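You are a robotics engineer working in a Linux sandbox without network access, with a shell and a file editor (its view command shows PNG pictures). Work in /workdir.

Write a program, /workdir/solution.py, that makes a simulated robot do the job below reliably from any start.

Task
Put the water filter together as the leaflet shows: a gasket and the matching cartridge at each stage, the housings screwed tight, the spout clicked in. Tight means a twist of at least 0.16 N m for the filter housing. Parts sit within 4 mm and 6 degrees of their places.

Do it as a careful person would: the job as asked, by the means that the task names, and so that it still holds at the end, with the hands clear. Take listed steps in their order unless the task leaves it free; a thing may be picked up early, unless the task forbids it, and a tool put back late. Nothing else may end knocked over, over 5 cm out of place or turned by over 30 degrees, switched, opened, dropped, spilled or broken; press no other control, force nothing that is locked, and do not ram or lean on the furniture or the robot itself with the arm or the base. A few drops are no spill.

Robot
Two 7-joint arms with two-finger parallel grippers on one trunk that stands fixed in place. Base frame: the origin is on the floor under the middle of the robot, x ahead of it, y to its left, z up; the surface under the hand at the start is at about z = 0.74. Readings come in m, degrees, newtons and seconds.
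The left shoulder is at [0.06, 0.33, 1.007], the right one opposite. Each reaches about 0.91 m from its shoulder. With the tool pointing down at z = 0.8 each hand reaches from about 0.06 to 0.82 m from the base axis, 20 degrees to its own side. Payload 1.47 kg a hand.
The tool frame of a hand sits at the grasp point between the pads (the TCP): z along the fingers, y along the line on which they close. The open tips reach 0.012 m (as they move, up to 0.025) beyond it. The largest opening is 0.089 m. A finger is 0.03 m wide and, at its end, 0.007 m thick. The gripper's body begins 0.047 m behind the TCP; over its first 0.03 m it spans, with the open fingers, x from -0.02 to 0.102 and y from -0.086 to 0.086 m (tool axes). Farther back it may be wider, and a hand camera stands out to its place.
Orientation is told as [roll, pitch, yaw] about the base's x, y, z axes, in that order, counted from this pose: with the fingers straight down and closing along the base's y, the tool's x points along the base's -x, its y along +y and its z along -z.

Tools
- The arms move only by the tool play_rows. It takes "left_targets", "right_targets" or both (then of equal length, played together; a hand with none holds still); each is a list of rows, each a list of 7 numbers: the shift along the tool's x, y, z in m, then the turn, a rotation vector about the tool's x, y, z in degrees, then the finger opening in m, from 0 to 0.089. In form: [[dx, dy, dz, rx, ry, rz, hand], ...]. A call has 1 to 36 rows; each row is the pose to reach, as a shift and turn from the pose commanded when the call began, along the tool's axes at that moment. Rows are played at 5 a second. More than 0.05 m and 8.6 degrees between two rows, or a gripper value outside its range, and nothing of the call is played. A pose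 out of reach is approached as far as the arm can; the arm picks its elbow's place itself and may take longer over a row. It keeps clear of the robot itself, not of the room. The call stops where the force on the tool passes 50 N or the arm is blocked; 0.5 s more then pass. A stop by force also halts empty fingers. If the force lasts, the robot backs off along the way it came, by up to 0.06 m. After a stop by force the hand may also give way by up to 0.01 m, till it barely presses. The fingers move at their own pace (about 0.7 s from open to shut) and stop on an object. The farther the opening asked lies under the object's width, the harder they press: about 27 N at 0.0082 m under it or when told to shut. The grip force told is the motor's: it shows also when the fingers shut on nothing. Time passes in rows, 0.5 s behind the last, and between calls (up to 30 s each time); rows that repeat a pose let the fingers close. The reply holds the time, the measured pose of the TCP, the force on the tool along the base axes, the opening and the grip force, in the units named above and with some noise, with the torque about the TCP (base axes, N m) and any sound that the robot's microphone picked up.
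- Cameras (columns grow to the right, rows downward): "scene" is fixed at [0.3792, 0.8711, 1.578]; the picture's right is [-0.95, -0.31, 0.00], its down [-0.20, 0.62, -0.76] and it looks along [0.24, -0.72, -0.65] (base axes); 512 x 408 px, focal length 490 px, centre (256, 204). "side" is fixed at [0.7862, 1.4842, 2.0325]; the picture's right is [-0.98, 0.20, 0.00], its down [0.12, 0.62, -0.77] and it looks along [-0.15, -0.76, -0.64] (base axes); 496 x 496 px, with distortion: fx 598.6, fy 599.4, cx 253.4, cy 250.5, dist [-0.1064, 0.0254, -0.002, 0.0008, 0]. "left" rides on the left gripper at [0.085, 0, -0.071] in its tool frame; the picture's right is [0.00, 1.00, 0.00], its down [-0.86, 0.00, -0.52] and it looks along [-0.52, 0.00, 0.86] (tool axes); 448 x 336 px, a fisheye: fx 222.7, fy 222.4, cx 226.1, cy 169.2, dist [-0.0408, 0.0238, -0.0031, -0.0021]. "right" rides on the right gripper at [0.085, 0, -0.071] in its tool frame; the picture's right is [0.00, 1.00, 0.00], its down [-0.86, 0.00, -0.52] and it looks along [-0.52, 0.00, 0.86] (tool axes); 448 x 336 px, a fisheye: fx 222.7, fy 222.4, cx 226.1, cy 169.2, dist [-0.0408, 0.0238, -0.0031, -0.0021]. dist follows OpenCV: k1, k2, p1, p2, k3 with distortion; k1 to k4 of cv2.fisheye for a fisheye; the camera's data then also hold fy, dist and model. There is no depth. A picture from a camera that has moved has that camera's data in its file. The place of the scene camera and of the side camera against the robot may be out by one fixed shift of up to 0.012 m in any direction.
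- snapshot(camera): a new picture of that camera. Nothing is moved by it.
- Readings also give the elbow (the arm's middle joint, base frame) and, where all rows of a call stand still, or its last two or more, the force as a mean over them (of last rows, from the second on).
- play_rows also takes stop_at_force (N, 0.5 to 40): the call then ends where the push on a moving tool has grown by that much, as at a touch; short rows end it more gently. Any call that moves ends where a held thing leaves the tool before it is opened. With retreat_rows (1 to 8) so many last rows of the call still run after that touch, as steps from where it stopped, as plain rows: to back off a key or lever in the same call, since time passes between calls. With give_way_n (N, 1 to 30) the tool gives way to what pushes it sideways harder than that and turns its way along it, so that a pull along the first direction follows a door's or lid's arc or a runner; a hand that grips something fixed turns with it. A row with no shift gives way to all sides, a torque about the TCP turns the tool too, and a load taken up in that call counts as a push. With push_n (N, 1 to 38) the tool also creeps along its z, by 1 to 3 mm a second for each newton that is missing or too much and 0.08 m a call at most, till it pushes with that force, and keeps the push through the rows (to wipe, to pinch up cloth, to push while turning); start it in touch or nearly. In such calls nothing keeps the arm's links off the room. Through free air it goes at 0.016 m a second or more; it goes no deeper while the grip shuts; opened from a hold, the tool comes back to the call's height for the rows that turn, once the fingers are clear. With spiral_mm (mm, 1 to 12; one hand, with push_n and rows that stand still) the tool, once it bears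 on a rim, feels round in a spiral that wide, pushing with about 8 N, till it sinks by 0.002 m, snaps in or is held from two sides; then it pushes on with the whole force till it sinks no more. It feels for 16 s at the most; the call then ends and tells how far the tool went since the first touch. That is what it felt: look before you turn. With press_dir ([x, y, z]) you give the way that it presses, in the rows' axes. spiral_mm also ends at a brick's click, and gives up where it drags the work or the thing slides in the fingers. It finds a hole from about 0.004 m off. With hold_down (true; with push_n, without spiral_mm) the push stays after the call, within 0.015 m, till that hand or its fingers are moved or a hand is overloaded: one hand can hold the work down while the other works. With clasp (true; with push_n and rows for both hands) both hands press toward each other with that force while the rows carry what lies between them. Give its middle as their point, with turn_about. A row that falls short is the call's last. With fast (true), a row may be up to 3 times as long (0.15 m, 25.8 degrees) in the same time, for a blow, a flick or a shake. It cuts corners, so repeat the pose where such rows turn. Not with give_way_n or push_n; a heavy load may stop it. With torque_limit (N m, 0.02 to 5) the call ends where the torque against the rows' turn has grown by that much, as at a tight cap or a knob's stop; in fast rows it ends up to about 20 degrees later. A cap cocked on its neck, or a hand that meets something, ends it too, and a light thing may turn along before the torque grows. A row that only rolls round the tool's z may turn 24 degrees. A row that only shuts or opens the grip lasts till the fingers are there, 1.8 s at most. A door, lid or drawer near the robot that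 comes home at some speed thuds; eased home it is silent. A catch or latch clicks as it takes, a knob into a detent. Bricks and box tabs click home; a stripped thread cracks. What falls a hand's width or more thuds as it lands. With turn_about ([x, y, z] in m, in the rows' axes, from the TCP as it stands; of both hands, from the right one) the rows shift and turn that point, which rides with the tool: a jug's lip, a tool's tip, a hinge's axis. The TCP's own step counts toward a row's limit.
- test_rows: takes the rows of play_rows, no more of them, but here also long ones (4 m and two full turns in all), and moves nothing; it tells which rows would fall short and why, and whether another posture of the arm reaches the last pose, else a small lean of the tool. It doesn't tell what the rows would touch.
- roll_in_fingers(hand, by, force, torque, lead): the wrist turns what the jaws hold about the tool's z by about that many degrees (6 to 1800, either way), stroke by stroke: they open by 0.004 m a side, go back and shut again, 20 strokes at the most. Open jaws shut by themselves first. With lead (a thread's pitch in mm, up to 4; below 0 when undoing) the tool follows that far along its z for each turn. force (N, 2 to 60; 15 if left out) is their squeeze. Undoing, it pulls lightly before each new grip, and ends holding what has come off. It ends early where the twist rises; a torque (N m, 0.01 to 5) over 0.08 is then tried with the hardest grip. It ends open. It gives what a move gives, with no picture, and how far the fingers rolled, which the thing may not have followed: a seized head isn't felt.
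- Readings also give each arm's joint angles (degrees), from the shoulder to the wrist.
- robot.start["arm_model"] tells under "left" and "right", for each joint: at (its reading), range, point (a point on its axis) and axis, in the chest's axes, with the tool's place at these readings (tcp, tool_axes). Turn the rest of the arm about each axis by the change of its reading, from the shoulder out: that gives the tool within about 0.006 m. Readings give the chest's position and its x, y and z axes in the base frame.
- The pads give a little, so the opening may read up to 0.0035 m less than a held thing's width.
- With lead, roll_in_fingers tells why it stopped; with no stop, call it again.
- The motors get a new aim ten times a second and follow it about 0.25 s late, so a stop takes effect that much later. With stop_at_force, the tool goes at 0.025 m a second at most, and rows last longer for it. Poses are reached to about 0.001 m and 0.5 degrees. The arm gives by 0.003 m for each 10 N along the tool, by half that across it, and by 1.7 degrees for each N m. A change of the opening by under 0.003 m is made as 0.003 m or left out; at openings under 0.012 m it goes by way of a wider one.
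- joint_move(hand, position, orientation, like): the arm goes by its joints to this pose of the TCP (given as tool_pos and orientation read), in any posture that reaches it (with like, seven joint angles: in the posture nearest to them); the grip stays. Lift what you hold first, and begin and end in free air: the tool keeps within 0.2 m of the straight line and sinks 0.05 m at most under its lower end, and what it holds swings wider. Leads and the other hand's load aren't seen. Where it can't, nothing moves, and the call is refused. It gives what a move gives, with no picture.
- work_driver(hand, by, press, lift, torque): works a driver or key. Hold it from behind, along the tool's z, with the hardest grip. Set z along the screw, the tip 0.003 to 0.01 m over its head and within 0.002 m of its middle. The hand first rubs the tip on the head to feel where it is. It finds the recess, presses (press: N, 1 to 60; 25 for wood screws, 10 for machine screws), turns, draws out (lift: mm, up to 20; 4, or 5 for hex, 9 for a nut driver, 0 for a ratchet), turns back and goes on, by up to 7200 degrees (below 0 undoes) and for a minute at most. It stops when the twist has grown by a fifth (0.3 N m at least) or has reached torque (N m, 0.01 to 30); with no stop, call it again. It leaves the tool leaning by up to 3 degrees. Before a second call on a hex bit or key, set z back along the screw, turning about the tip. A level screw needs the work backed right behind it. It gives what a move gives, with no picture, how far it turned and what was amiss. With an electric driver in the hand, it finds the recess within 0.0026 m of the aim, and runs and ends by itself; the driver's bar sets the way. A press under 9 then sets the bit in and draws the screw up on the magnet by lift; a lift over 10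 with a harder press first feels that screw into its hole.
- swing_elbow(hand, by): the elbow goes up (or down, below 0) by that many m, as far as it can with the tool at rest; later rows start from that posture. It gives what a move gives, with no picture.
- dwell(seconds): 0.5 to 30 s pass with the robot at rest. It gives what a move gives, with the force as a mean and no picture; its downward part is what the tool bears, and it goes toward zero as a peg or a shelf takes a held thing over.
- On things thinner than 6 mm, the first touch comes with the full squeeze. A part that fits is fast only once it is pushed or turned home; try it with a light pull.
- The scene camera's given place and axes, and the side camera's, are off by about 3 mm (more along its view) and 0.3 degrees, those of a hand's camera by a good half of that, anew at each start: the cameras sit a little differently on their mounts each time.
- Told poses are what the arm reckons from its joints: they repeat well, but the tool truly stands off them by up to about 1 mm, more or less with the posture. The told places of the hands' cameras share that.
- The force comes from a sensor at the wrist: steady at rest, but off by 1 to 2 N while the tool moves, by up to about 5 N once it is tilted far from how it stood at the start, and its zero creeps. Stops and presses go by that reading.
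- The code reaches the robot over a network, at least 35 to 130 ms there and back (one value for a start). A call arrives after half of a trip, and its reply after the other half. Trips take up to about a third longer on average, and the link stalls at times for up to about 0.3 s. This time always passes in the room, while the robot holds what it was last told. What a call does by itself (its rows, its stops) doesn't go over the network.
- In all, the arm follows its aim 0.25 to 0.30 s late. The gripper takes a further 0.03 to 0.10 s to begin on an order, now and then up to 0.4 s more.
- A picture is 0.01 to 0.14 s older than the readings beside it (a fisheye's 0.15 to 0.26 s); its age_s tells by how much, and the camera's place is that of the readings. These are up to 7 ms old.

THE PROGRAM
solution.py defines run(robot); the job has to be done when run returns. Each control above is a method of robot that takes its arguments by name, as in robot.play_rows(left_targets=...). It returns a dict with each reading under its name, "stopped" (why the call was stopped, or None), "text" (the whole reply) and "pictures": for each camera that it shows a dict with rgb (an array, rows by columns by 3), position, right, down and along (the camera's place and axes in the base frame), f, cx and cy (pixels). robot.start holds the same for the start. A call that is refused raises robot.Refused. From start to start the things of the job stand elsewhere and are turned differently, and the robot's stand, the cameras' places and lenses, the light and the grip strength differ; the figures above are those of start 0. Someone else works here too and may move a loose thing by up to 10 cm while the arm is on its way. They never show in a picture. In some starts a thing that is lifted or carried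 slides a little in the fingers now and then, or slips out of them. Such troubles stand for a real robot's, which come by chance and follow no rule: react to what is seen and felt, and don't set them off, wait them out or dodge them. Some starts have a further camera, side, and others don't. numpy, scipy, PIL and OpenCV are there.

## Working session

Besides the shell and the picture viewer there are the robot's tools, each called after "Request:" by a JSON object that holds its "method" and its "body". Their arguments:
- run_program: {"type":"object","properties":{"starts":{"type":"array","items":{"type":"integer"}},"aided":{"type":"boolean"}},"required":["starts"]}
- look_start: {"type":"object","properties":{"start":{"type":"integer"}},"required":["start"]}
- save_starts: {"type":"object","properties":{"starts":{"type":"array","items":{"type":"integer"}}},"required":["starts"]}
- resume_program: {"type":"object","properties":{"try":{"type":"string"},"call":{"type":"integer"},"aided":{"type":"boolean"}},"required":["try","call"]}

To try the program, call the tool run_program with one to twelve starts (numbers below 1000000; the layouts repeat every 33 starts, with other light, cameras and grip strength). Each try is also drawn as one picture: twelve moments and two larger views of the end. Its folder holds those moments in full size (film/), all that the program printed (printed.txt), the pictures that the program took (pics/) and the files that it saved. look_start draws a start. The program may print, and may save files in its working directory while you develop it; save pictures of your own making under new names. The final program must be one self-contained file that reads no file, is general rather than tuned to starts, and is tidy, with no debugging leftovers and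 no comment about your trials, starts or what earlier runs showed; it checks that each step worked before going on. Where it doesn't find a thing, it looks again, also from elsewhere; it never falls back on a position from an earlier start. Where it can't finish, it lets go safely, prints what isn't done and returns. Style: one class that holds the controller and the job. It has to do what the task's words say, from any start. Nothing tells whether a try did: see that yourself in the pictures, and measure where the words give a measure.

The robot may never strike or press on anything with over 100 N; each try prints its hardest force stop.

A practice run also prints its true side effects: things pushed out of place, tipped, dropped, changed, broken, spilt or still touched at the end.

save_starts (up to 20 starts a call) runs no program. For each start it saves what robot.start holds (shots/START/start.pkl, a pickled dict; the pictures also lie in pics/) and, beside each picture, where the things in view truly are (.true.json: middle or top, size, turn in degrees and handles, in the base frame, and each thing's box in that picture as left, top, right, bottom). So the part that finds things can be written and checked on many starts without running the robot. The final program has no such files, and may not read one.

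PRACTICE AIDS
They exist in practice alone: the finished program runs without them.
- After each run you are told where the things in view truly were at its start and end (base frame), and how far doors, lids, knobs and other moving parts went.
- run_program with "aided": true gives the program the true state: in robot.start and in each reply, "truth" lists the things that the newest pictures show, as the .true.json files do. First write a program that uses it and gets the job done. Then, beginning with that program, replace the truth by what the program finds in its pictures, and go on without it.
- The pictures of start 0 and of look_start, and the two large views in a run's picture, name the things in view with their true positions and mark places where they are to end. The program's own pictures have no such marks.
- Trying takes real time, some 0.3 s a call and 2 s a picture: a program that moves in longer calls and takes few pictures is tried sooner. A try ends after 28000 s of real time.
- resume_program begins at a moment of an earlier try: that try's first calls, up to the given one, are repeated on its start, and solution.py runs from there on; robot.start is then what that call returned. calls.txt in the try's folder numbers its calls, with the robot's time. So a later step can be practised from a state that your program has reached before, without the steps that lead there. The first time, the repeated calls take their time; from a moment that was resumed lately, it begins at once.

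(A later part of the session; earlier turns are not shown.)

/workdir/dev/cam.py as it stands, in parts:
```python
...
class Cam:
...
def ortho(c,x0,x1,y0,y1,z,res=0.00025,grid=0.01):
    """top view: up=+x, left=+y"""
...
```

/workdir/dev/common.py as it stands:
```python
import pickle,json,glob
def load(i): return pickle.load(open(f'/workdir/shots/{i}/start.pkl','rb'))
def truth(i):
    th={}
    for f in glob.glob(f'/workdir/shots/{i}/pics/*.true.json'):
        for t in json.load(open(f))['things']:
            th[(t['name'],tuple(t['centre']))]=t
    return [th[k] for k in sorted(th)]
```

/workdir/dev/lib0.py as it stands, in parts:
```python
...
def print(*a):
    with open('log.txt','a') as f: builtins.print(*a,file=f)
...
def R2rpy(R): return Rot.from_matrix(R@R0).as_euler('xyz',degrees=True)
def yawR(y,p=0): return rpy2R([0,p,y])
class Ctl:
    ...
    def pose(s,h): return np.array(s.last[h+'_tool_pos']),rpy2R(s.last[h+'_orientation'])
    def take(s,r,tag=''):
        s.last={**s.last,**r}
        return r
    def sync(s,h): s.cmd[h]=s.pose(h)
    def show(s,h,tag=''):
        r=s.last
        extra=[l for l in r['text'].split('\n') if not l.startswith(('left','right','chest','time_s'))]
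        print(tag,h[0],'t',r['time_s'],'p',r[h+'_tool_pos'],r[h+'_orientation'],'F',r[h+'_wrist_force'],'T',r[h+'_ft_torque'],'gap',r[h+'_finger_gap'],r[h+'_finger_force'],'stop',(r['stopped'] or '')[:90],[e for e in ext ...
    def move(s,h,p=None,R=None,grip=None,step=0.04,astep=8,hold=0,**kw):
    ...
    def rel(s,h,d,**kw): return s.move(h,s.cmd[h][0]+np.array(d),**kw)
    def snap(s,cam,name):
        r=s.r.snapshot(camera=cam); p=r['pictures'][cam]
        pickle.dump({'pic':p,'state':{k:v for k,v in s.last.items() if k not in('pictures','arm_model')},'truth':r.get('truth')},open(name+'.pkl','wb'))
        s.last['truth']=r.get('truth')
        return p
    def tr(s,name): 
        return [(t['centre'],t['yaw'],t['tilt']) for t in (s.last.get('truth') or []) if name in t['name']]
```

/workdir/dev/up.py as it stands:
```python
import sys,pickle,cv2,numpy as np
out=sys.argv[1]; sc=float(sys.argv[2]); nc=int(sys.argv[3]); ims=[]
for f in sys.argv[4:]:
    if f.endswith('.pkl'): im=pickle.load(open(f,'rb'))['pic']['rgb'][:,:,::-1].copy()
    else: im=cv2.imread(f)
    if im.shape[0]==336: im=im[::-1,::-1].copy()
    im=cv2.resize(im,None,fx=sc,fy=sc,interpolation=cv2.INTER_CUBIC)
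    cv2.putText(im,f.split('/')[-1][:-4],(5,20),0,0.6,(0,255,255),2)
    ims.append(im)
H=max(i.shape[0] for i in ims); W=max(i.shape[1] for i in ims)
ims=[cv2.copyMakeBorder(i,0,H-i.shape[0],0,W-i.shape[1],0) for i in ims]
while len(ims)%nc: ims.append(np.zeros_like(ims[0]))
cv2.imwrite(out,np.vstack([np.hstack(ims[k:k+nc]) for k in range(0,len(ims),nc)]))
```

View /workdir/view/v1.png

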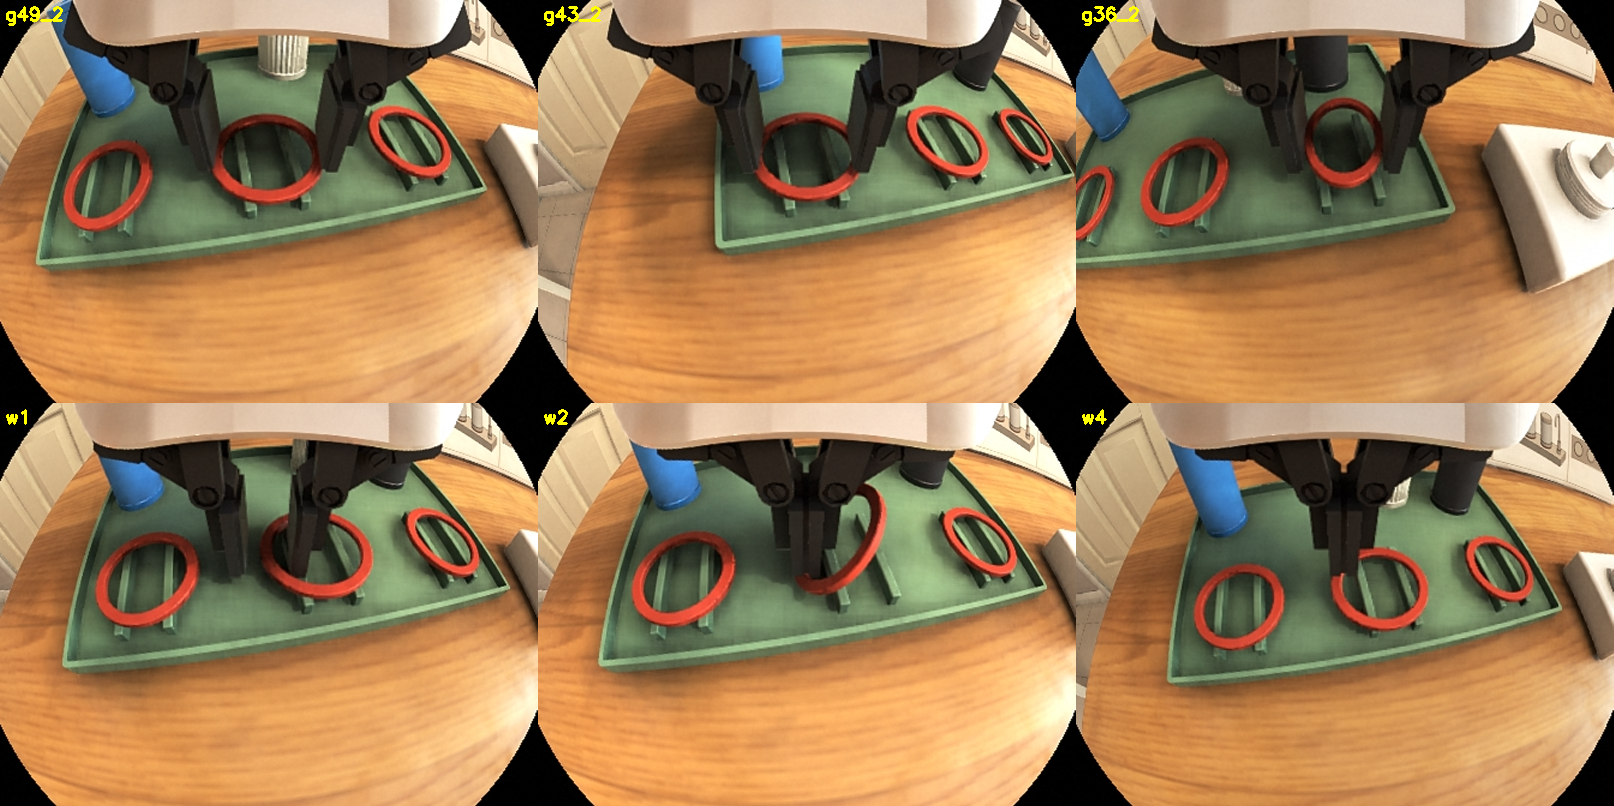

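```bash
cd /workdir; cat > dev/exp4.py <<'E'
def run(robot):
    c=Ctl(robot); h='left'
    def near(): 
        p=c.pose(h)[0]; g=min(c.tr('gasket'),key=lambda t:np.linalg.norm(np.array(t[0])-p)); return np.round(np.array(g[0])-p,4),g
    by=c.tr('base')[0][0][1]
    G=sorted(c.tr('gasket'),key=lambda t:t[0][1])
    for i,(g,off,gr) in enumerate(zip(G,((0,0),(0.0015,0),(0,0.0015)),(0.036,0.040,0.032))):
        x,y,_=g[0]; yaw=g[1]+90
        c.move(h,[x,y,0.85],yawR(yaw),grip=0.063); c.move(h,[x,y,0.80]); c.move(h,[x,y,0.7735]); c.show(h,'down'); c.move(h,grip=gr,hold=3); c.show(h,'grip')
        c.snap(h,'g%d_0'%i); print(near())
        c.rel(h,[0,0,0.07]); c.snap(h,'g%d_1'%i);print(near())
        bx,byy=0.645+off[0],by+0.118-0.088*i+off[1]
        c.move(h,[bx,byy,0.845],yawR(0)); c.snap(h,'g%d_2'%i);print(near())
        c.move(h,[bx,byy,0.818])
        c.move(h,[bx,byy,0.80],stop_at_force=2,step=0.002); c.show(h,'touch'); c.snap(h,'g%d_3'%i);print(near())
        c.move(h,grip=0.062,hold=3); c.snap(h,'g%d_4'%i); print('rel',near()); c.rel(h,[0,0,0.04]); c.snap(h,'g%d_5'%i); print('up',near())
E
cat dev/lib0.py dev/exp4.py > solution.py
```

```text
(no output)
```

Request:
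{"method": "run_program", "body": {"starts": [0,1], "aided": true}}

```text
start 0: the program ran to its end; ended at 50 s after 48 calls; force stops 1, the hardest at 50 N; side effects: none; picture: runs/006_start0/film.png
truly, at the start (base frame, m): rubber gasket middle [0.667, 0.41, 0.755], turned -85.0 degrees; sediment cartridge middle [0.775, 0.302, 0.791], turned 160.0 degrees; rubber gasket middle [0.675, 0.322, 0.755], turned -85.0 degrees; carbon cartridge middle [0.767, 0.243, 0.791], turned -85.0 degrees; rubber gasket middle [0.684, 0.235, 0.755], turned -85.0 degrees; mineral cartridge middle [0.756, 0.437, 0.791], turned -18.0 degrees; filter housing middle [0.745, -0.277, 0.804], turned -84.0 degrees; filter housing middle [0.754, -0.364, 0.804], turned -84.0 degrees; filter housing middle [0.689, -0.474, 0.804], turned -34.0 degrees; gooseneck spout middle [0.64, -0.332, 0.837], turned -84.0 degrees; filter base middle [0.645, -0.012, 0.772], turned -90.0 degrees; parts tray middle [0.724, -0.367, 0.759], turned -84.0 degrees
truly, at the end (base frame, m): rubber gasket middle [0.649, 0.055, 0.783], turned -89.0 degrees; sediment cartridge middle [0.775, 0.302, 0.791], turned 160.0 degrees; rubber gasket middle [0.675, 0.326, 0.755], turned -85.0 degrees; carbon cartridge middle [0.767, 0.243, 0.791], turned -85.0 degrees; rubber gasket middle [0.682, 0.237, 0.755], turned -84.0 degrees; mineral cartridge middle [0.756, 0.437, 0.791], turned -18.0 degrees; filter housing middle [0.745, -0.277, 0.804], turned -84.0 degrees; filter housing middle [0.754, -0.364, 0.804], turned -84.0 degrees; filter housing middle [0.689, -0.474, 0.804], turned -34.0 degrees; gooseneck spout middle [0.64, -0.332, 0.837], turned -84.0 degrees; filter base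 middle [0.645, -0.013, 0.772], turned -90.0 degrees; leaflet middle [0.949, 0.036, 0.873], turned -94.0 degrees; parts tray middle [0.717, 0.326, 0.746], turned -85.0 degrees; parts tray middle [0.724, -0.367, 0.759], turned -84.0 degrees

start 1: the program ran to its end; ended at 49 s after 48 calls; force stops 0; side effects: none; picture: runs/006_start1/film.png
truly, at the start (base frame, m): rubber gasket middle [0.66, 0.45, 0.755], turned -88.0 degrees; sediment cartridge middle [0.759, 0.333, 0.791], turned -121.0 degrees; rubber gasket middle [0.663, 0.362, 0.755], turned -88.0 degrees; carbon cartridge middle [0.731, 0.268, 0.791], turned 43.0 degrees; rubber gasket middle [0.666, 0.274, 0.755], turned -88.0 degrees; mineral cartridge middle [0.75, 0.397, 0.791], turned 179.0 degrees; filter housing middle [0.714, -0.245, 0.773], turned 3.0 degrees; filter housing middle [0.743, -0.346, 0.804], turned -83.0 degrees; filter housing middle [0.767, -0.431, 0.804], turned -106.0 degrees; gooseneck spout middle [0.628, -0.316, 0.837], turned -83.0 degrees; filter base middle [0.645, -0.012, 0.772], turned -90.0 degrees
truly, at the end (base frame, m): rubber gasket middle [0.66, 0.45, 0.755], turned -88.0 degrees; sediment cartridge middle [0.759, 0.333, 0.791], turned -121.0 degrees; rubber gasket middle [0.661, 0.365, 0.755], turned -87.0 degrees; carbon cartridge middle [0.731, 0.268, 0.791], turned 43.0 degrees; rubber gasket middle [0.666, 0.273, 0.755], turned -88.0 degrees; mineral cartridge middle [0.75, 0.397, 0.791], turned 179.0 degrees; filter housing middle [0.714, -0.245, 0.773], turned 3.0 degrees; filter housing middle [0.743, -0.346, 0.804], turned -83.0 degrees; filter housing middle [0.767, -0.431, 0.804], turned -106.0 degrees; gooseneck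 spout middle [0.628, -0.316, 0.837], turned -83.0 degrees; filter base middle [0.645, -0.016, 0.772], turned -90.0 degrees; leaflet middle [0.955, -0.052, 0.873], turned -84.0 degrees; parts tray middle [0.705, 0.363, 0.746], turned -88.0 degrees; parts tray middle [0.713, -0.35, 0.759], turned -83.0 degrees
```

```bash
cd /workdir; for d in $(ls -d runs/* | tail -2); do cat $d/log.txt; done;  d=$(ls -d runs/* | tail -2|head -1); python3 dev/up.py view/v1.png 1.1 4 $d/g?_[2345].pkl
```

```text
down l t 5.7 p [0.685, 0.2346, 0.774] [0.0, 0.1, 5.0] F [0.0, -0.2, 0.0] T [0.03, 0.0, 0.0] gap 0.0628 0.1 stop  
grip l t 7.6 p [0.6845, 0.2349, 0.7741] [0.0, 0.1, 5.0] F [0.9, -0.6, 1.2] T [-0.01, -0.03, 0.01] gap 0.0364 1.4 stop  
(array([-0.0015,  0.0001, -0.0191]), ([0.683, 0.235, 0.755], -85.0, 0))
(array([ 0.0002,  0.    , -0.0238]), ([0.683, 0.235, 0.82], -85.0, 0))
(array([ 0.0375,  0.1307, -0.0896]), ([0.682, 0.237, 0.755], -84.0, 0))
touch l t 15.0 p [0.6445, 0.1051, 0.8117] [0.2, 0.1, -0.1] F [0.2, 0.0, 0.6] T [0.02, 0.05, 0.0] gap 0.036 0.1 stop stopped in row 6 (left hand): the force on the tool changed by as much as was asked; the c 
(array([ 0.0375,  0.1319, -0.0567]), ([0.682, 0.237, 0.755], -84.0, 0))
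rel (array([ 0.0375,  0.1319, -0.0567]), ([0.682, 0.237, 0.755], -84.0, 0))
up (array([ 0.0371,  0.1311, -0.0968]), ([0.682, 0.237, 0.755], -84.0, 0))
down l t 22.6 p [0.6754, 0.3232, 0.7728] [-0.2, 0.1, 5.1] F [-0.1, -0.2, -0.3] T [0.03, -0.01, 0.0] gap 0.062 0.1 stop  
grip l t 24.2 p [0.6749, 0.3227, 0.7724] [-0.2, 0.1, 5.1] F [-0.2, -0.3, 0.3] T [0.05, -0.03, 0.0] gap 0.0404 0.8 stop  
(array([ 0.0001,  0.0003, -0.0174]), ([0.675, 0.323, 0.755], -85.0, 0))
(array([ 0.0007,  0.0021, -0.0326]), ([0.675, 0.324, 0.81], -85.0, 2))
(array([ 0.0336,  0.1912, -0.0898]), ([0.682, 0.237, 0.755], -84.0, 0))
touch l t 30.4 p [0.6492, 0.043, 0.8276] [-1.4, -0.4, 0.2] F [-0.1, 1.1, 2.2] T [-0.03, 0.06, -0.01] gap 0.04 0.1 stop stopped in row 3 (left hand): the force on the tool changed by as much as was asked; the c 
(array([ 0.0328,  0.194 , -0.0726]), ([0.682, 0.237, 0.755], -84.0, 0))
rel (array([ 0.0328,  0.1945, -0.0716]), ([0.682, 0.237, 0.755], -84.0, 0))
up (array([ 0.0329,  0.1951, -0.1115]), ([0.682, 0.237, 0.755], -84.0, 0))
down l t 38.3 p [0.6683, 0.4092, 0.7737] [0.0, -0.2, 5.1] F [0.1, -0.2, -0.3] T [0.03, 0.01, 0.0] gap 0.062 0.0 stop  
grip l t 40.2 p [0.6678, 0.4092, 0.7741] [0.0, -0.3, 5.1] F [0.4, 0.0, 1.3] T [-0.04, 0.01, 0.0] gap 0.0332 1.9 stop  
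(array([-0.0008, -0.0002, -0.0191]), ([0.667, 0.409, 0.755], -85.0, 0))
(array([-0.0003,  0.0008, -0.0188]), ([0.667, 0.41, 0.824], -85.0, 0))
(array([-0.001 , -0.0001, -0.0195]), ([0.649, 0.051, 0.824], -89.0, 0))
touch l t 46.8 p [0.6494, 0.048, 0.8216] [0.0, 0.0, 0.9] F [0.3, -0.1, 0.1] T [0.04, -0.01, 0.01] gap 0.0328 2.2 stop stopped in row 4 (left hand): the force on the tool changed by as much as was asked; the c ['stops so far: 1, the hardest at 50 N']
(array([-0.0004,  0.    , -0.0206]), ([0.649, 0.048, 0.801], -89.0, 2))
rel (array([-0.0007,  0.0064, -0.0382]), ([0.649, 0.055, 0.783], -89.0, 16))
up (array([-0.0001,  0.0066, -0.0713]), ([0.649, 0.055, 0.783], -89.0, 16))
down l t 6.9 p [0.6667, 0.2745, 0.7738] [0.1, 0.0, 2.1] F [0.0, -0.1, 0.1] T [0.02, 0.0, -0.01] gap 0.0629 0.1 stop  
grip l t 8.6 p [0.6667, 0.2746, 0.7741] [0.1, 0.0, 2.0] F [0.3, -0.2, 1.7] T [-0.03, -0.02, -0.01] gap 0.0369 1.4 stop  
(array([-0.0007, -0.0006, -0.0191]), ([0.666, 0.274, 0.755], -88.0, 0))
(array([ 0.    ,  0.0001, -0.0246]), ([0.666, 0.275, 0.819], -88.0, 0))
(array([ 0.02  ,  0.1653, -0.0895]), ([0.666, 0.273, 0.755], -88.0, 0))
touch l t 15.4 p [0.6458, 0.1066, 0.8112] [0.0, 0.1, 0.1] F [-0.1, 0.1, 0.4] T [0.0, -0.01, 0.0] gap 0.0359 0.0 stop stopped in row 5 (left hand): the force on the tool changed by as much as was asked; the c 
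(array([ 0.0202,  0.1664, -0.0562]), ([0.666, 0.273, 0.755], -88.0, 0))
rel (array([ 0.0202,  0.1664, -0.0562]), ([0.666, 0.273, 0.755], -88.0, 0))
up (array([ 0.0206,  0.1664, -0.0959]), ([0.666, 0.273, 0.755], -88.0, 0))
down l t 21.9 p [0.6634, 0.3624, 0.7739] [0.0, 0.0, 2.2] F [0.1, -0.2, 0.3] T [0.02, 0.01, 0.0] gap 0.0619 0.2 stop  
grip l t 23.4 p [0.6631, 0.362, 0.7737] [0.0, 0.0, 2.2] F [-0.4, 0.0, 0.4] T [-0.02, -0.04, 0.0] gap 0.0405 1.3 stop  
(array([-0.0001,  0.    , -0.0187]), ([0.663, 0.362, 0.755], -88.0, 0))
(array([-0.0013,  0.0039, -0.0859]), ([0.661, 0.366, 0.757], -87.0, 13))
(array([ 0.0197,  0.2312, -0.0896]), ([0.666, 0.273, 0.755], -88.0, 0))
touch l t 29.8 p [0.6471, 0.0388, 0.8267] [-1.2, -0.3, -0.4] F [-1.1, 0.4, 3.1] T [-0.04, 0.05, -0.02] gap 0.0405 0.5 stop stopped in row 2 (left hand): the force on the tool changed by as much as was asked; the c 
(array([ 0.0189,  0.2342, -0.0717]), ([0.666, 0.273, 0.755], -88.0, 0))
rel (array([ 0.0195,  0.2364, -0.0706]), ([0.666, 0.273, 0.755], -88.0, 0))
up (array([ 0.0196,  0.2368, -0.1106]), ([0.666, 0.273, 0.755], -88.0, 0))
down l t 38.2 p [0.6598, 0.4477, 0.7739] [0.2, -0.1, 1.8] F [0.0, -0.6, -0.2] T [0.07, -0.01, 0.0] gap 0.0623 0.3 stop  
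grip l t 39.8 p [0.6599, 0.4481, 0.7751] [0.4, -0.2, 1.9] F [-0.7, 0.1, 2.9] T [0.06, -0.04, 0.01] gap 0.0336 2.3 stop  
(array([ 0.0001, -0.0001, -0.0201]), ([0.66, 0.448, 0.755], -88.0, 0))
(array([ 0.0001,  0.0024, -0.0891]), ([0.66, 0.45, 0.755], -88.0, 0))
(array([ 0.0191,  0.2287, -0.0879]), ([0.666, 0.273, 0.755], -88.0, 0))
touch l t 46.2 p [0.6483, 0.0467, 0.8212] [-0.3, -0.2, 0.3] F [0.1, 1.9, 0.9] T [0.04, -0.01, -0.01] gap 0.0312 0.1 stop stopped in row 3 (left hand): the force on the tool changed by as much as was asked; the c 
(array([ 0.0177,  0.2263, -0.0662]), ([0.666, 0.273, 0.755], -88.0, 0))
rel (array([ 0.0191,  0.2283, -0.0673]), ([0.666, 0.273, 0.755], -88.0, 0))
up (array([ 0.0195,  0.2291, -0.1009]), ([0.666, 0.273, 0.755], -88.0, 0))
```

View /workdir/view/v1.png

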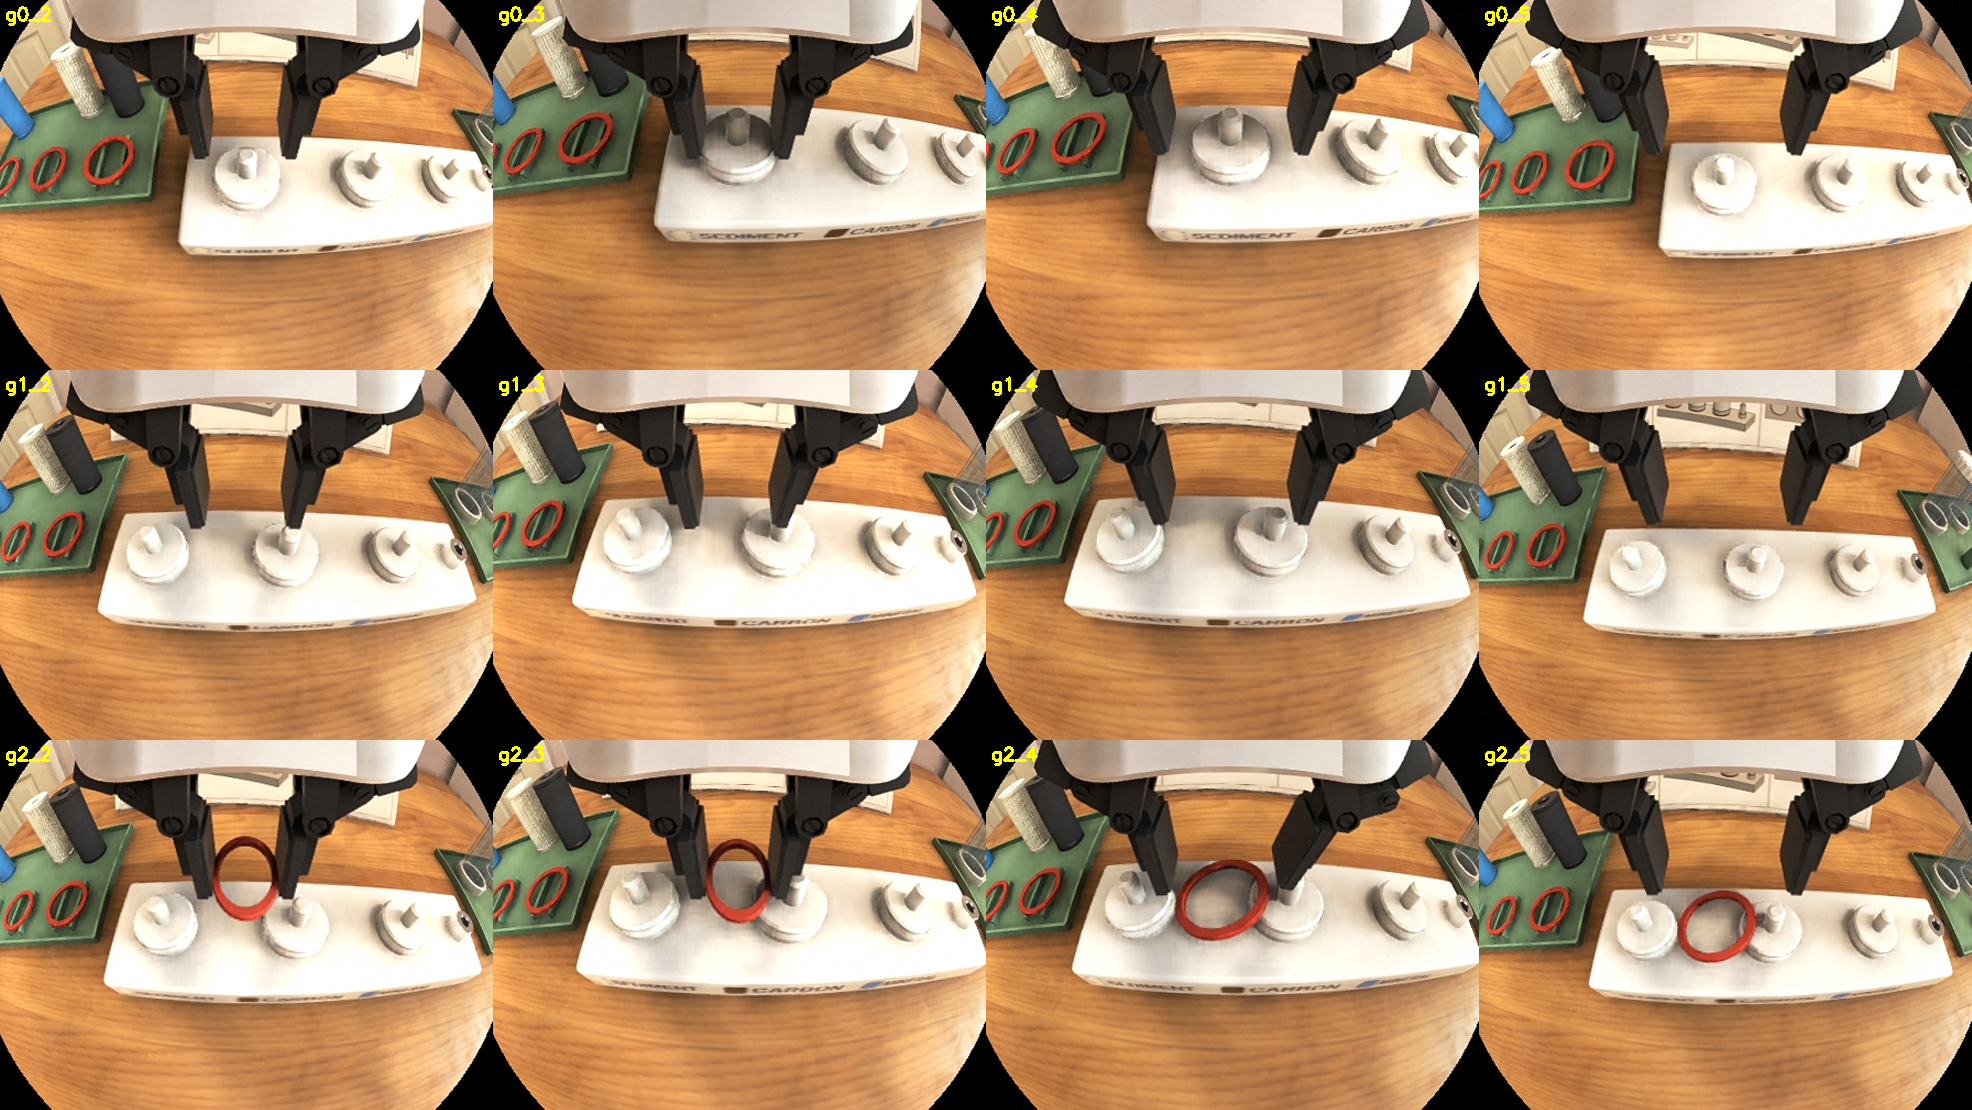

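```bash
cd /workdir/dev; python3 - <<'E'
from cam import *
from common import *
ims=[]
for i,cn in ((0,'side'),(4,'scene'),(17,'scene'),(8,'side')):
    s=load(i); c=Cam(s['pictures'][cn])
    im=ortho(c,0.35,1.2,-0.85,0.85,0.74,0.0018,0.1); ims.append(im)
cv2.imwrite('../view/v1.png',np.vstack([np.hstack(ims[:2]),np.hstack(ims[2:])]))
E
cd ..; cat > dev/exp5.py <<'E'
def run(robot):
    c=Ctl(robot); h='left'
    def test(h,p,R):
        p0,Ra=c.cmd[h]; d=Ra.T@(np.array(p)-p0); rv=Rot.from_matrix(Ra.T@R).as_rotvec(degrees=True)
        r=robot.test_rows(**{h+'_targets':[[*map(float,d),*map(float,rv),0.05]]}); print('TEST',p,R2rpy(R).round(),{k:v for k,v in r.items() if k not in ('truth',)})
    c.move(h,[0.66,0.3,0.86],yawR(0)); print(c.last['text'])
    test(h,[0.645,0.018,0.86],yawR(0))
    test(h,[0.645,0.018,0.86],yawR(-40))
    test(h,[0.645,-0.07,0.86],yawR(-50))
    test(h,[0.645,-0.17,0.86],yawR(-50))
    r=c.move(h,[0.645,0.018,0.86],yawR(0)); print(r['text'])
    c.sync(h)
    r=c.move(h,[0.60,0.25,0.95],yawR(-30)); print(r['text'])
    r=robot.joint_move(hand=h,position=[0.60,0.25,0.95],orientation=[0,0,-30],like=[8,20,0,90,0,70,160]); c.take(r); c.sync(h); print(r['text'])
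    r=robot.joint_move(hand=h,position=[0.60,0.25,0.95],orientation=[0,0,20],like=[8,20,0,90,0,70,-160]); c.take(r); c.sync(h); print(r['text'])
    r=c.move('right',[0.45,-0.35,1.0],yawR(-30)); print(r['text'])
    r=c.move(h,[0.645,-0.07,0.86],yawR(0)); print(r['text'])
    c.snap('scene','s'); c.snap('side','s2')
    r=c.move(h,[0.645,-0.10,0.86],yawR(0)); print(r['text'])
E
cat dev/lib0.py dev/exp5.py > solution.py
```

```text
(no output)
```

Request:
{"method": "run_program", "body": {"starts": [0]}}

```text
start 0: the program ran to its end; ended at 25 s after 14 calls; force stops 0; side effects: none; picture: runs/007_start0/film.png
truly, at the start (base frame, m): rubber gasket middle [0.667, 0.41, 0.755], turned -85.0 degrees; sediment cartridge middle [0.775, 0.302, 0.791], turned 160.0 degrees; rubber gasket middle [0.675, 0.322, 0.755], turned -85.0 degrees; carbon cartridge middle [0.767, 0.243, 0.791], turned -85.0 degrees; rubber gasket middle [0.684, 0.235, 0.755], turned -85.0 degrees; mineral cartridge middle [0.756, 0.437, 0.791], turned -18.0 degrees; filter housing middle [0.745, -0.277, 0.804], turned -84.0 degrees; filter housing middle [0.754, -0.364, 0.804], turned -84.0 degrees; filter housing middle [0.689, -0.474, 0.804], turned -34.0 degrees; gooseneck spout middle [0.64, -0.332, 0.837], turned -84.0 degrees; filter base middle [0.645, -0.012, 0.772], turned -90.0 degrees; parts tray middle [0.724, -0.367, 0.759], turned -84.0 degrees
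truly, at the end (base frame, m): rubber gasket middle [0.667, 0.41, 0.755], turned -85.0 degrees; sediment cartridge middle [0.775, 0.302, 0.791], turned 160.0 degrees; rubber gasket middle [0.675, 0.322, 0.755], turned -85.0 degrees; carbon cartridge middle [0.767, 0.243, 0.791], turned -85.0 degrees; rubber gasket middle [0.684, 0.235, 0.755], turned -85.0 degrees; mineral cartridge middle [0.756, 0.437, 0.791], turned -18.0 degrees; filter housing middle [0.745, -0.277, 0.804], turned -84.0 degrees; filter housing middle [0.754, -0.364, 0.804], turned -84.0 degrees; filter housing middle [0.689, -0.474, 0.804], turned -34.0 degrees; gooseneck spout middle [0.64, -0.332, 0.837], turned -84.0 degrees; filter base middle [0.645, -0.012, 0.772], turned -90.0 degrees; parts tray middle [0.724, -0.367, 0.759], turned -84.0 degrees; leaflet middle [0.949, 0.036, 0.873], turned -94.0 degrees; parts tray middle [0.717, 0.326, 0.746], turned -85.0 degrees
```

```bash
cd /workdir; d=$(ls -d runs/* | tail -1); grep -v -E "^(chest|.*_wrist_force|.*ft_torque|.*finger_|right_(el|tool|ori)|time_s)" $d/log.txt | cut -c1-1200
```

```text
left_tool_pos: [0.6598, 0.3001, 0.8602]
left_orientation: [0.1, 0.1, 0.1]
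left_joint angles: [18.6, 32.6, -19.5, 92.0, 12.2, 57.6, 175.4]
left_elbow: [0.2552, 0.283, 1.227]
right_joint angles: [22.5, -3.9, 2.7, 116.7, 0.3, 67.1, -154.9]
left joints allow a turn about the tool's z of: [360.0, 0.0]
TEST [0.645, 0.018, 0.86] [0. 0. 0.] {'stopped': None, 'text': 'left hand would fall short: row 1 (row 1: joint 7 at its end (1 is at the shoulder); short by 0.025 m and 0.0 degrees; another posture of the arm reaches the last pose)', 'left hand would fall short': 'row 1 (row 1: joint 7 at its end (1 is at the shoulder); short by 0.025 m and 0.0 degrees; another posture of the arm reaches the last pose)', 'pictures': {}}
TEST [0.645, 0.018, 0.86] [  0.   0. -40.] {'stopped': None, 'text': 'every row is in reach', 'every row is in reach': '', 'pictures': {}}
TEST [0.645, -0.07, 0.86] [  0.   0. -50.] {'stopped': None, 'text': 'every row is in reach', 'every row is in reach': '', 'pictures': {}}
TEST [0.645, -0.17, 0.86] [  0.   0. -50.] {'stopped': None, 'text': 'left hand would fall short: row 1 (row 1: joint 7 at its end (1 is at the shoulder); short by 0.088 m and 9.0 degrees; no clear posture reaches the last pose from here)', 'left hand would fall short': 'row 1 (row 1: joint 7 at its end (1 is at the shoulder); short by 0.088 m and 9.0 degrees; no clear posture reaches the last pose from here)', 'pictures': {}}
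left_tool_pos: [0.6462, 0.0436, 0.86]
left_orientation: [0.1, -0.2, 0.0]
left_joint angles: [65.2, 86.0, -101.0, 69.5, 90.0, 101.5, 175.3]
left_elbow: [0.2293, 0.0871, 1.037]
left hand out of reach, approached as far as the arm can: row 8 (row 8: joint 7 at its end (1 is at the shoulder); short by 0.025 m and 0.0 degrees)
right_joint angles: [22.5, -3.9, 2.7, 116.7, 0.3, 67.1, -154.9]
left joints allow a turn about the tool's z of: [350.0, 0.0]
left_tool_pos: [0.6005, 0.2509, 0.9502]
left_orientation: [-0.4, -0.2, -30.0]
left_joint angles: [64.3, 79.6, -109.1, 94.5, 78.0, 108.1, 116.2]
left_elbow: [0.2281, 0.0951, 1.0771]
right_joint angles: [22.5, -3.9, 2.7, 116.7, 0.3, 67.1, -154.9]
left joints allow a turn about the tool's z of: [320.0, -60.0]
left_tool_pos: [0.5997, 0.2504, 0.9495]
left_orientation: [0.0, 0.1, -30.1]
left_joint angles: [13.3, 15.3, -5.5, 100.6, 1.6, 64.2, 157.3]
left_elbow: [0.186, 0.305, 1.276]
right_joint angles: [22.5, -3.9, 2.7, 116.7, 0.3, 67.1, -154.9]
left_tool_pos: [0.6001, 0.2507, 0.9497]
left_orientation: [-0.1, 0.0, 19.8]
left_joint angles: [-0.5, 15.4, 10.0, 100.6, -2.9, 64.1, -149.9]
left_elbow: [0.188, 0.3221, 1.2759]
right_joint angles: [22.5, -3.9, 2.7, 116.7, 0.3, 67.1, -154.9]
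left_tool_pos: [0.6002, 0.2503, 0.9498]
left_orientation: [-0.1, 0.0, 19.8]
left_joint angles: [-0.5, 15.4, 10.0, 100.6, -2.9, 64.1, -149.8]
left_elbow: [0.188, 0.3221, 1.2759]
right_joint angles: [8.8, -16.8, -10.6, 128.4, -3.3, 68.1, -149.9]
right joints allow a turn about the tool's z of: [360.0, -30.0]
left_tool_pos: [0.6459, -0.0698, 0.86]
left_orientation: [-0.1, 0.0, 0.3]
left_joint angles: [29.1, 61.9, 14.0, 40.5, -12.5, 78.6, -141.5]
left_elbow: [0.3012, 0.1821, 1.0999]
right_joint angles: [8.8, -16.8, -10.6, 128.4, -3.3, 68.1, -150.0]
left joints allow a turn about the tool's z of: [40.0, -330.0]
left_tool_pos: [0.6448, -0.0852, 0.8595]
left_orientation: [-0.2, 0.0, 0.2]
left_joint angles: [33.5, 73.7, 11.7, 18.3, -11.0, 88.3, -142.6]
left_elbow: [0.3011, 0.1582, 1.0399]
left hand out of reach, approached as far as the arm can: row 1 (row 1: the arm is stretched; short by 0.015 m and 0.0 degrees)
right_joint angles: [8.8, -16.8, -10.5, 128.4, -3.3, 68.1, -149.9]
left joints allow a turn about the tool's z of: [30.0, -320.0]
```

View /workdir/view/v1.png

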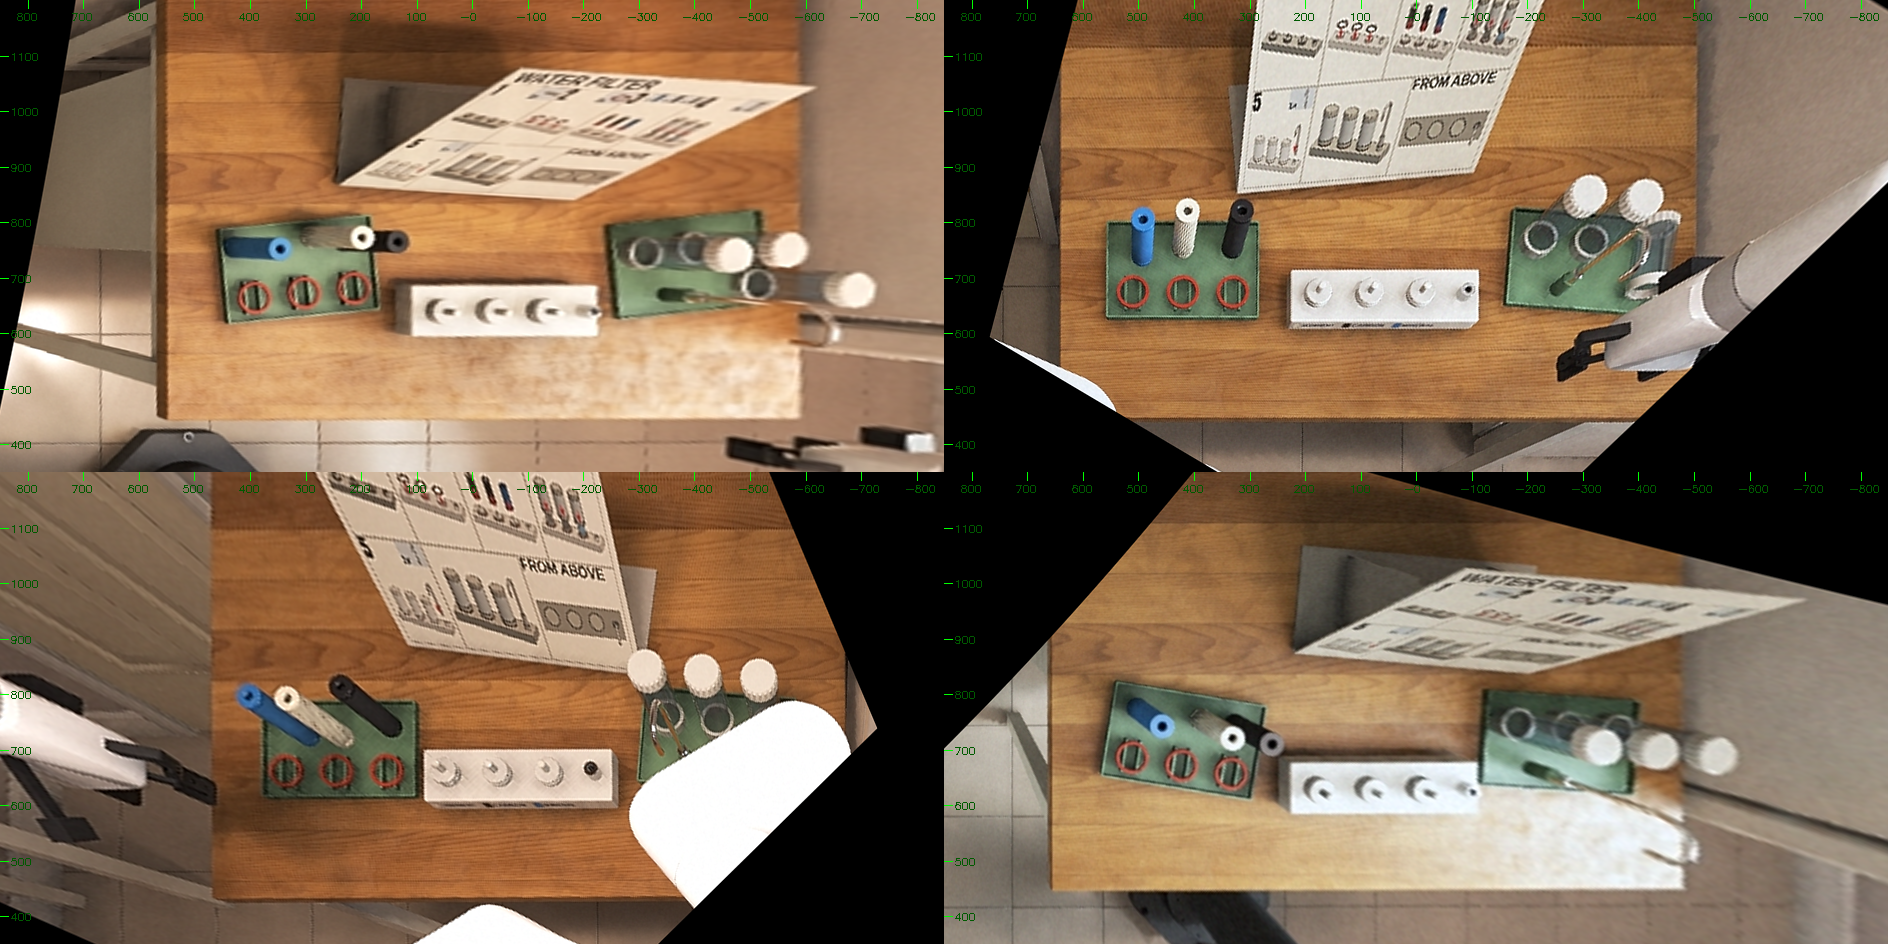

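```bash
cd /workdir; cat >> dev/lib0.py <<'E'
    SH={'left':np.array([0.06,0.33]),'right':np.array([0.06,-0.33])}
    def az(s,h,p): d=np.array(p[:2])-s.SH[h]; return np.degrees(np.arctan2(d[1],d[0]))
    def jm(s,h,p,yaw,pitch=0):
        psi=(yaw-s.az(h,p))%360; sg=1 if h=='left' else -1
        like=[-sg*s.az(h,p),25,0,90,0,65,sg*(psi-180)]
        r=s.take(s.r.joint_move(hand=h,position=[float(x) for x in p],orientation=[0,float(pitch),float((yaw+180)%360-180)],like=[float(x) for x in like])); s.cmd[h]=(np.array(p,float),yawR(yaw,pitch)); return r
    def near(s,h,name):
        p=s.pose(h)[0]; L=s.tr(name)
        if not L: return None
        g=min(L,key=lambda t:np.linalg.norm(np.array(t[0])-p)); return np.round(np.array(g[0])-p,4),g
    def resync(s,h):
        s.cmd[h]=s.pose(h)
E
cat > dev/exp6.py <<'E'
def run(robot):
    c=Ctl(robot); h='left'
    near=lambda n='gasket': c.near(h,n)
    by=c.tr('base')[0][0][1]
    G=sorted(c.tr('gasket'),key=lambda t:t[0][1])
    c.move('right',[0.42,-0.36,1.02],yawR(-30))
    for i,(g,off,gr) in enumerate(zip(G,((0,0),(0.0015,0),(0,0.0015)),(0.030,0.026,0.022))):
        x,y,_=g[0]; yaw=g[1]+90
        if abs(yaw-c.az(h,g[0]))<10: yaw=c.az(h,g[0])+10
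        c.jm(h,[x-0.03,y,0.90],yaw); c.move(h,[x,y,0.82],grip=0.063); c.move(h,[x,y,0.7715]); c.show(h,'down'); c.move(h,grip=0.044,hold=1); c.show(h,'grip')
        c.move(h,[x,y,0.7735],grip=gr,hold=3); c.show(h,'grip')
        c.snap(h,'g%d_0'%i); print(near())
        c.rel(h,[0,0,0.07]); c.snap(h,'g%d_1'%i);print(near())
        bx,byy=0.645+off[0],by+0.118-0.088*i+off[1]
        y2=yaw if yaw>c.az(h,g[0]) else c.az(h,[bx,byy])-20
        c.move(h,[bx,byy,0.845],yawR(y2)); c.snap(h,'g%d_2'%i);print(near())
        c.move(h,[bx,byy,0.818])
        c.move(h,[bx,byy,0.80],stop_at_force=2,step=0.002); c.show(h,'touch'); c.snap(h,'g%d_3'%i);print(near())
        c.move(h,grip=0.062,hold=3); c.snap(h,'g%d_4'%i); print('rel',near()); c.rel(h,[0,0,0.04]); c.snap(h,'g%d_5'%i); print('up',near())
        c.rel(h,[0,0,0.05])
E
cat dev/lib0.py dev/exp6.py > solution.py
```

```text
(no output)
```

Request:
{"method": "run_program", "body": {"starts": [0,6], "aided": true}}

```text
start 0: the program ran to its end; ended at 63 s after 55 calls; force stops 1, the hardest at 50 N; side effects: none; picture: runs/008_start0/film.png
truly, at the start (base frame, m): rubber gasket middle [0.667, 0.41, 0.755], turned -85.0 degrees; sediment cartridge middle [0.775, 0.302, 0.791], turned 160.0 degrees; rubber gasket middle [0.675, 0.322, 0.755], turned -85.0 degrees; carbon cartridge middle [0.767, 0.243, 0.791], turned -85.0 degrees; rubber gasket middle [0.684, 0.235, 0.755], turned -85.0 degrees; mineral cartridge middle [0.756, 0.437, 0.791], turned -18.0 degrees; filter housing middle [0.745, -0.277, 0.804], turned -84.0 degrees; filter housing middle [0.754, -0.364, 0.804], turned -84.0 degrees; filter housing middle [0.689, -0.474, 0.804], turned -34.0 degrees; gooseneck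 spout middle [0.64, -0.332, 0.837], turned -84.0 degrees; filter base middle [0.645, -0.012, 0.772], turned -90.0 degrees; parts tray middle [0.724, -0.367, 0.759], turned -84.0 degrees
truly, at the end (base frame, m): rubber gasket middle [0.72, 0.08, 0.782], turned -94.0 degrees; sediment cartridge middle [0.816, 0.341, 0.758], turned -170.0 degrees; rubber gasket middle [0.694, -0.019, 0.791], turned -121.0 degrees; carbon cartridge middle [0.834, 0.238, 0.758], turned -40.0 degrees; rubber gasket middle [0.645, 0.106, 0.775], turned -85.0 degrees; mineral cartridge middle [0.8, 0.426, 0.758], turned -45.0 degrees; filter housing middle [0.745, -0.277, 0.804], turned -84.0 degrees; filter housing middle [0.754, -0.364, 0.804], turned -84.0 degrees; filter housing middle [0.689, -0.474, 0.804], turned -34.0 degrees; gooseneck spout middle [0.64, -0.332, 0.837], turned -84.0 degrees; filter base middle [0.645, -0.012, 0.772], turned -90.0 degrees; parts tray middle [0.739, -0.006, 0.771], turned -90.0 degrees; leaflet middle [0.949, 0.036, 0.873], turned -94.0 degrees; parts tray middle [0.724, -0.367, 0.759], turned -84.0 degrees

start 6: the program ran to its end; ended at 63 s after 55 calls; force stops 0; side effects: none; picture: runs/008_start6/film.png
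truly, at the start (base frame, m): rubber gasket middle [0.688, 0.406, 0.755], turned -92.0 degrees; sediment cartridge middle [0.769, 0.316, 0.791], turned -92.0 degrees; rubber gasket middle [0.685, 0.318, 0.755], turned -92.0 degrees; carbon cartridge middle [0.766, 0.228, 0.791], turned -92.0 degrees; rubber gasket middle [0.682, 0.23, 0.755], turned -92.0 degrees; mineral cartridge middle [0.772, 0.404, 0.791], turned -92.0 degrees; filter housing middle [0.76, -0.264, 0.804], turned -96.0 degrees; filter housing middle [0.769, -0.361, 0.804], turned -74.0 degrees; filter housing middle [0.743, -0.44, 0.804], turned -96.0 degrees; gooseneck spout middle [0.646, -0.298, 0.837], turned -95.0 degrees; filter base middle [0.645, -0.012, 0.772], turned -90.0 degrees
truly, at the end (base frame, m): rubber gasket middle [0.726, 0.081, 0.781], turned -89.0 degrees; sediment cartridge middle [0.826, 0.309, 0.758], turned -48.0 degrees; rubber gasket middle [0.696, -0.015, 0.792], turned -95.0 degrees; carbon cartridge middle [0.837, 0.22, 0.758], turned -47.0 degrees; rubber gasket middle [0.722, -0.094, 0.782], turned -87.0 degrees; mineral cartridge middle [0.81, 0.393, 0.758], turned -48.0 degrees; filter housing middle [0.76, -0.264, 0.804], turned -96.0 degrees; filter housing middle [0.769, -0.361, 0.804], turned -74.0 degrees; filter housing middle [0.743, -0.44, 0.804], turned -96.0 degrees; gooseneck spout middle [0.646, -0.298, 0.837], turned -95.0 degrees; filter base middle [0.645, -0.012, 0.772], turned -90.0 degrees; parts tray middle [0.743, -0.006, 0.771], turned -90.0 degrees; leaflet middle [0.954, -0.047, 0.873], turned -95.0 degrees; parts tray middle [0.722, -0.349, 0.759], turned -96.0 degrees
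```

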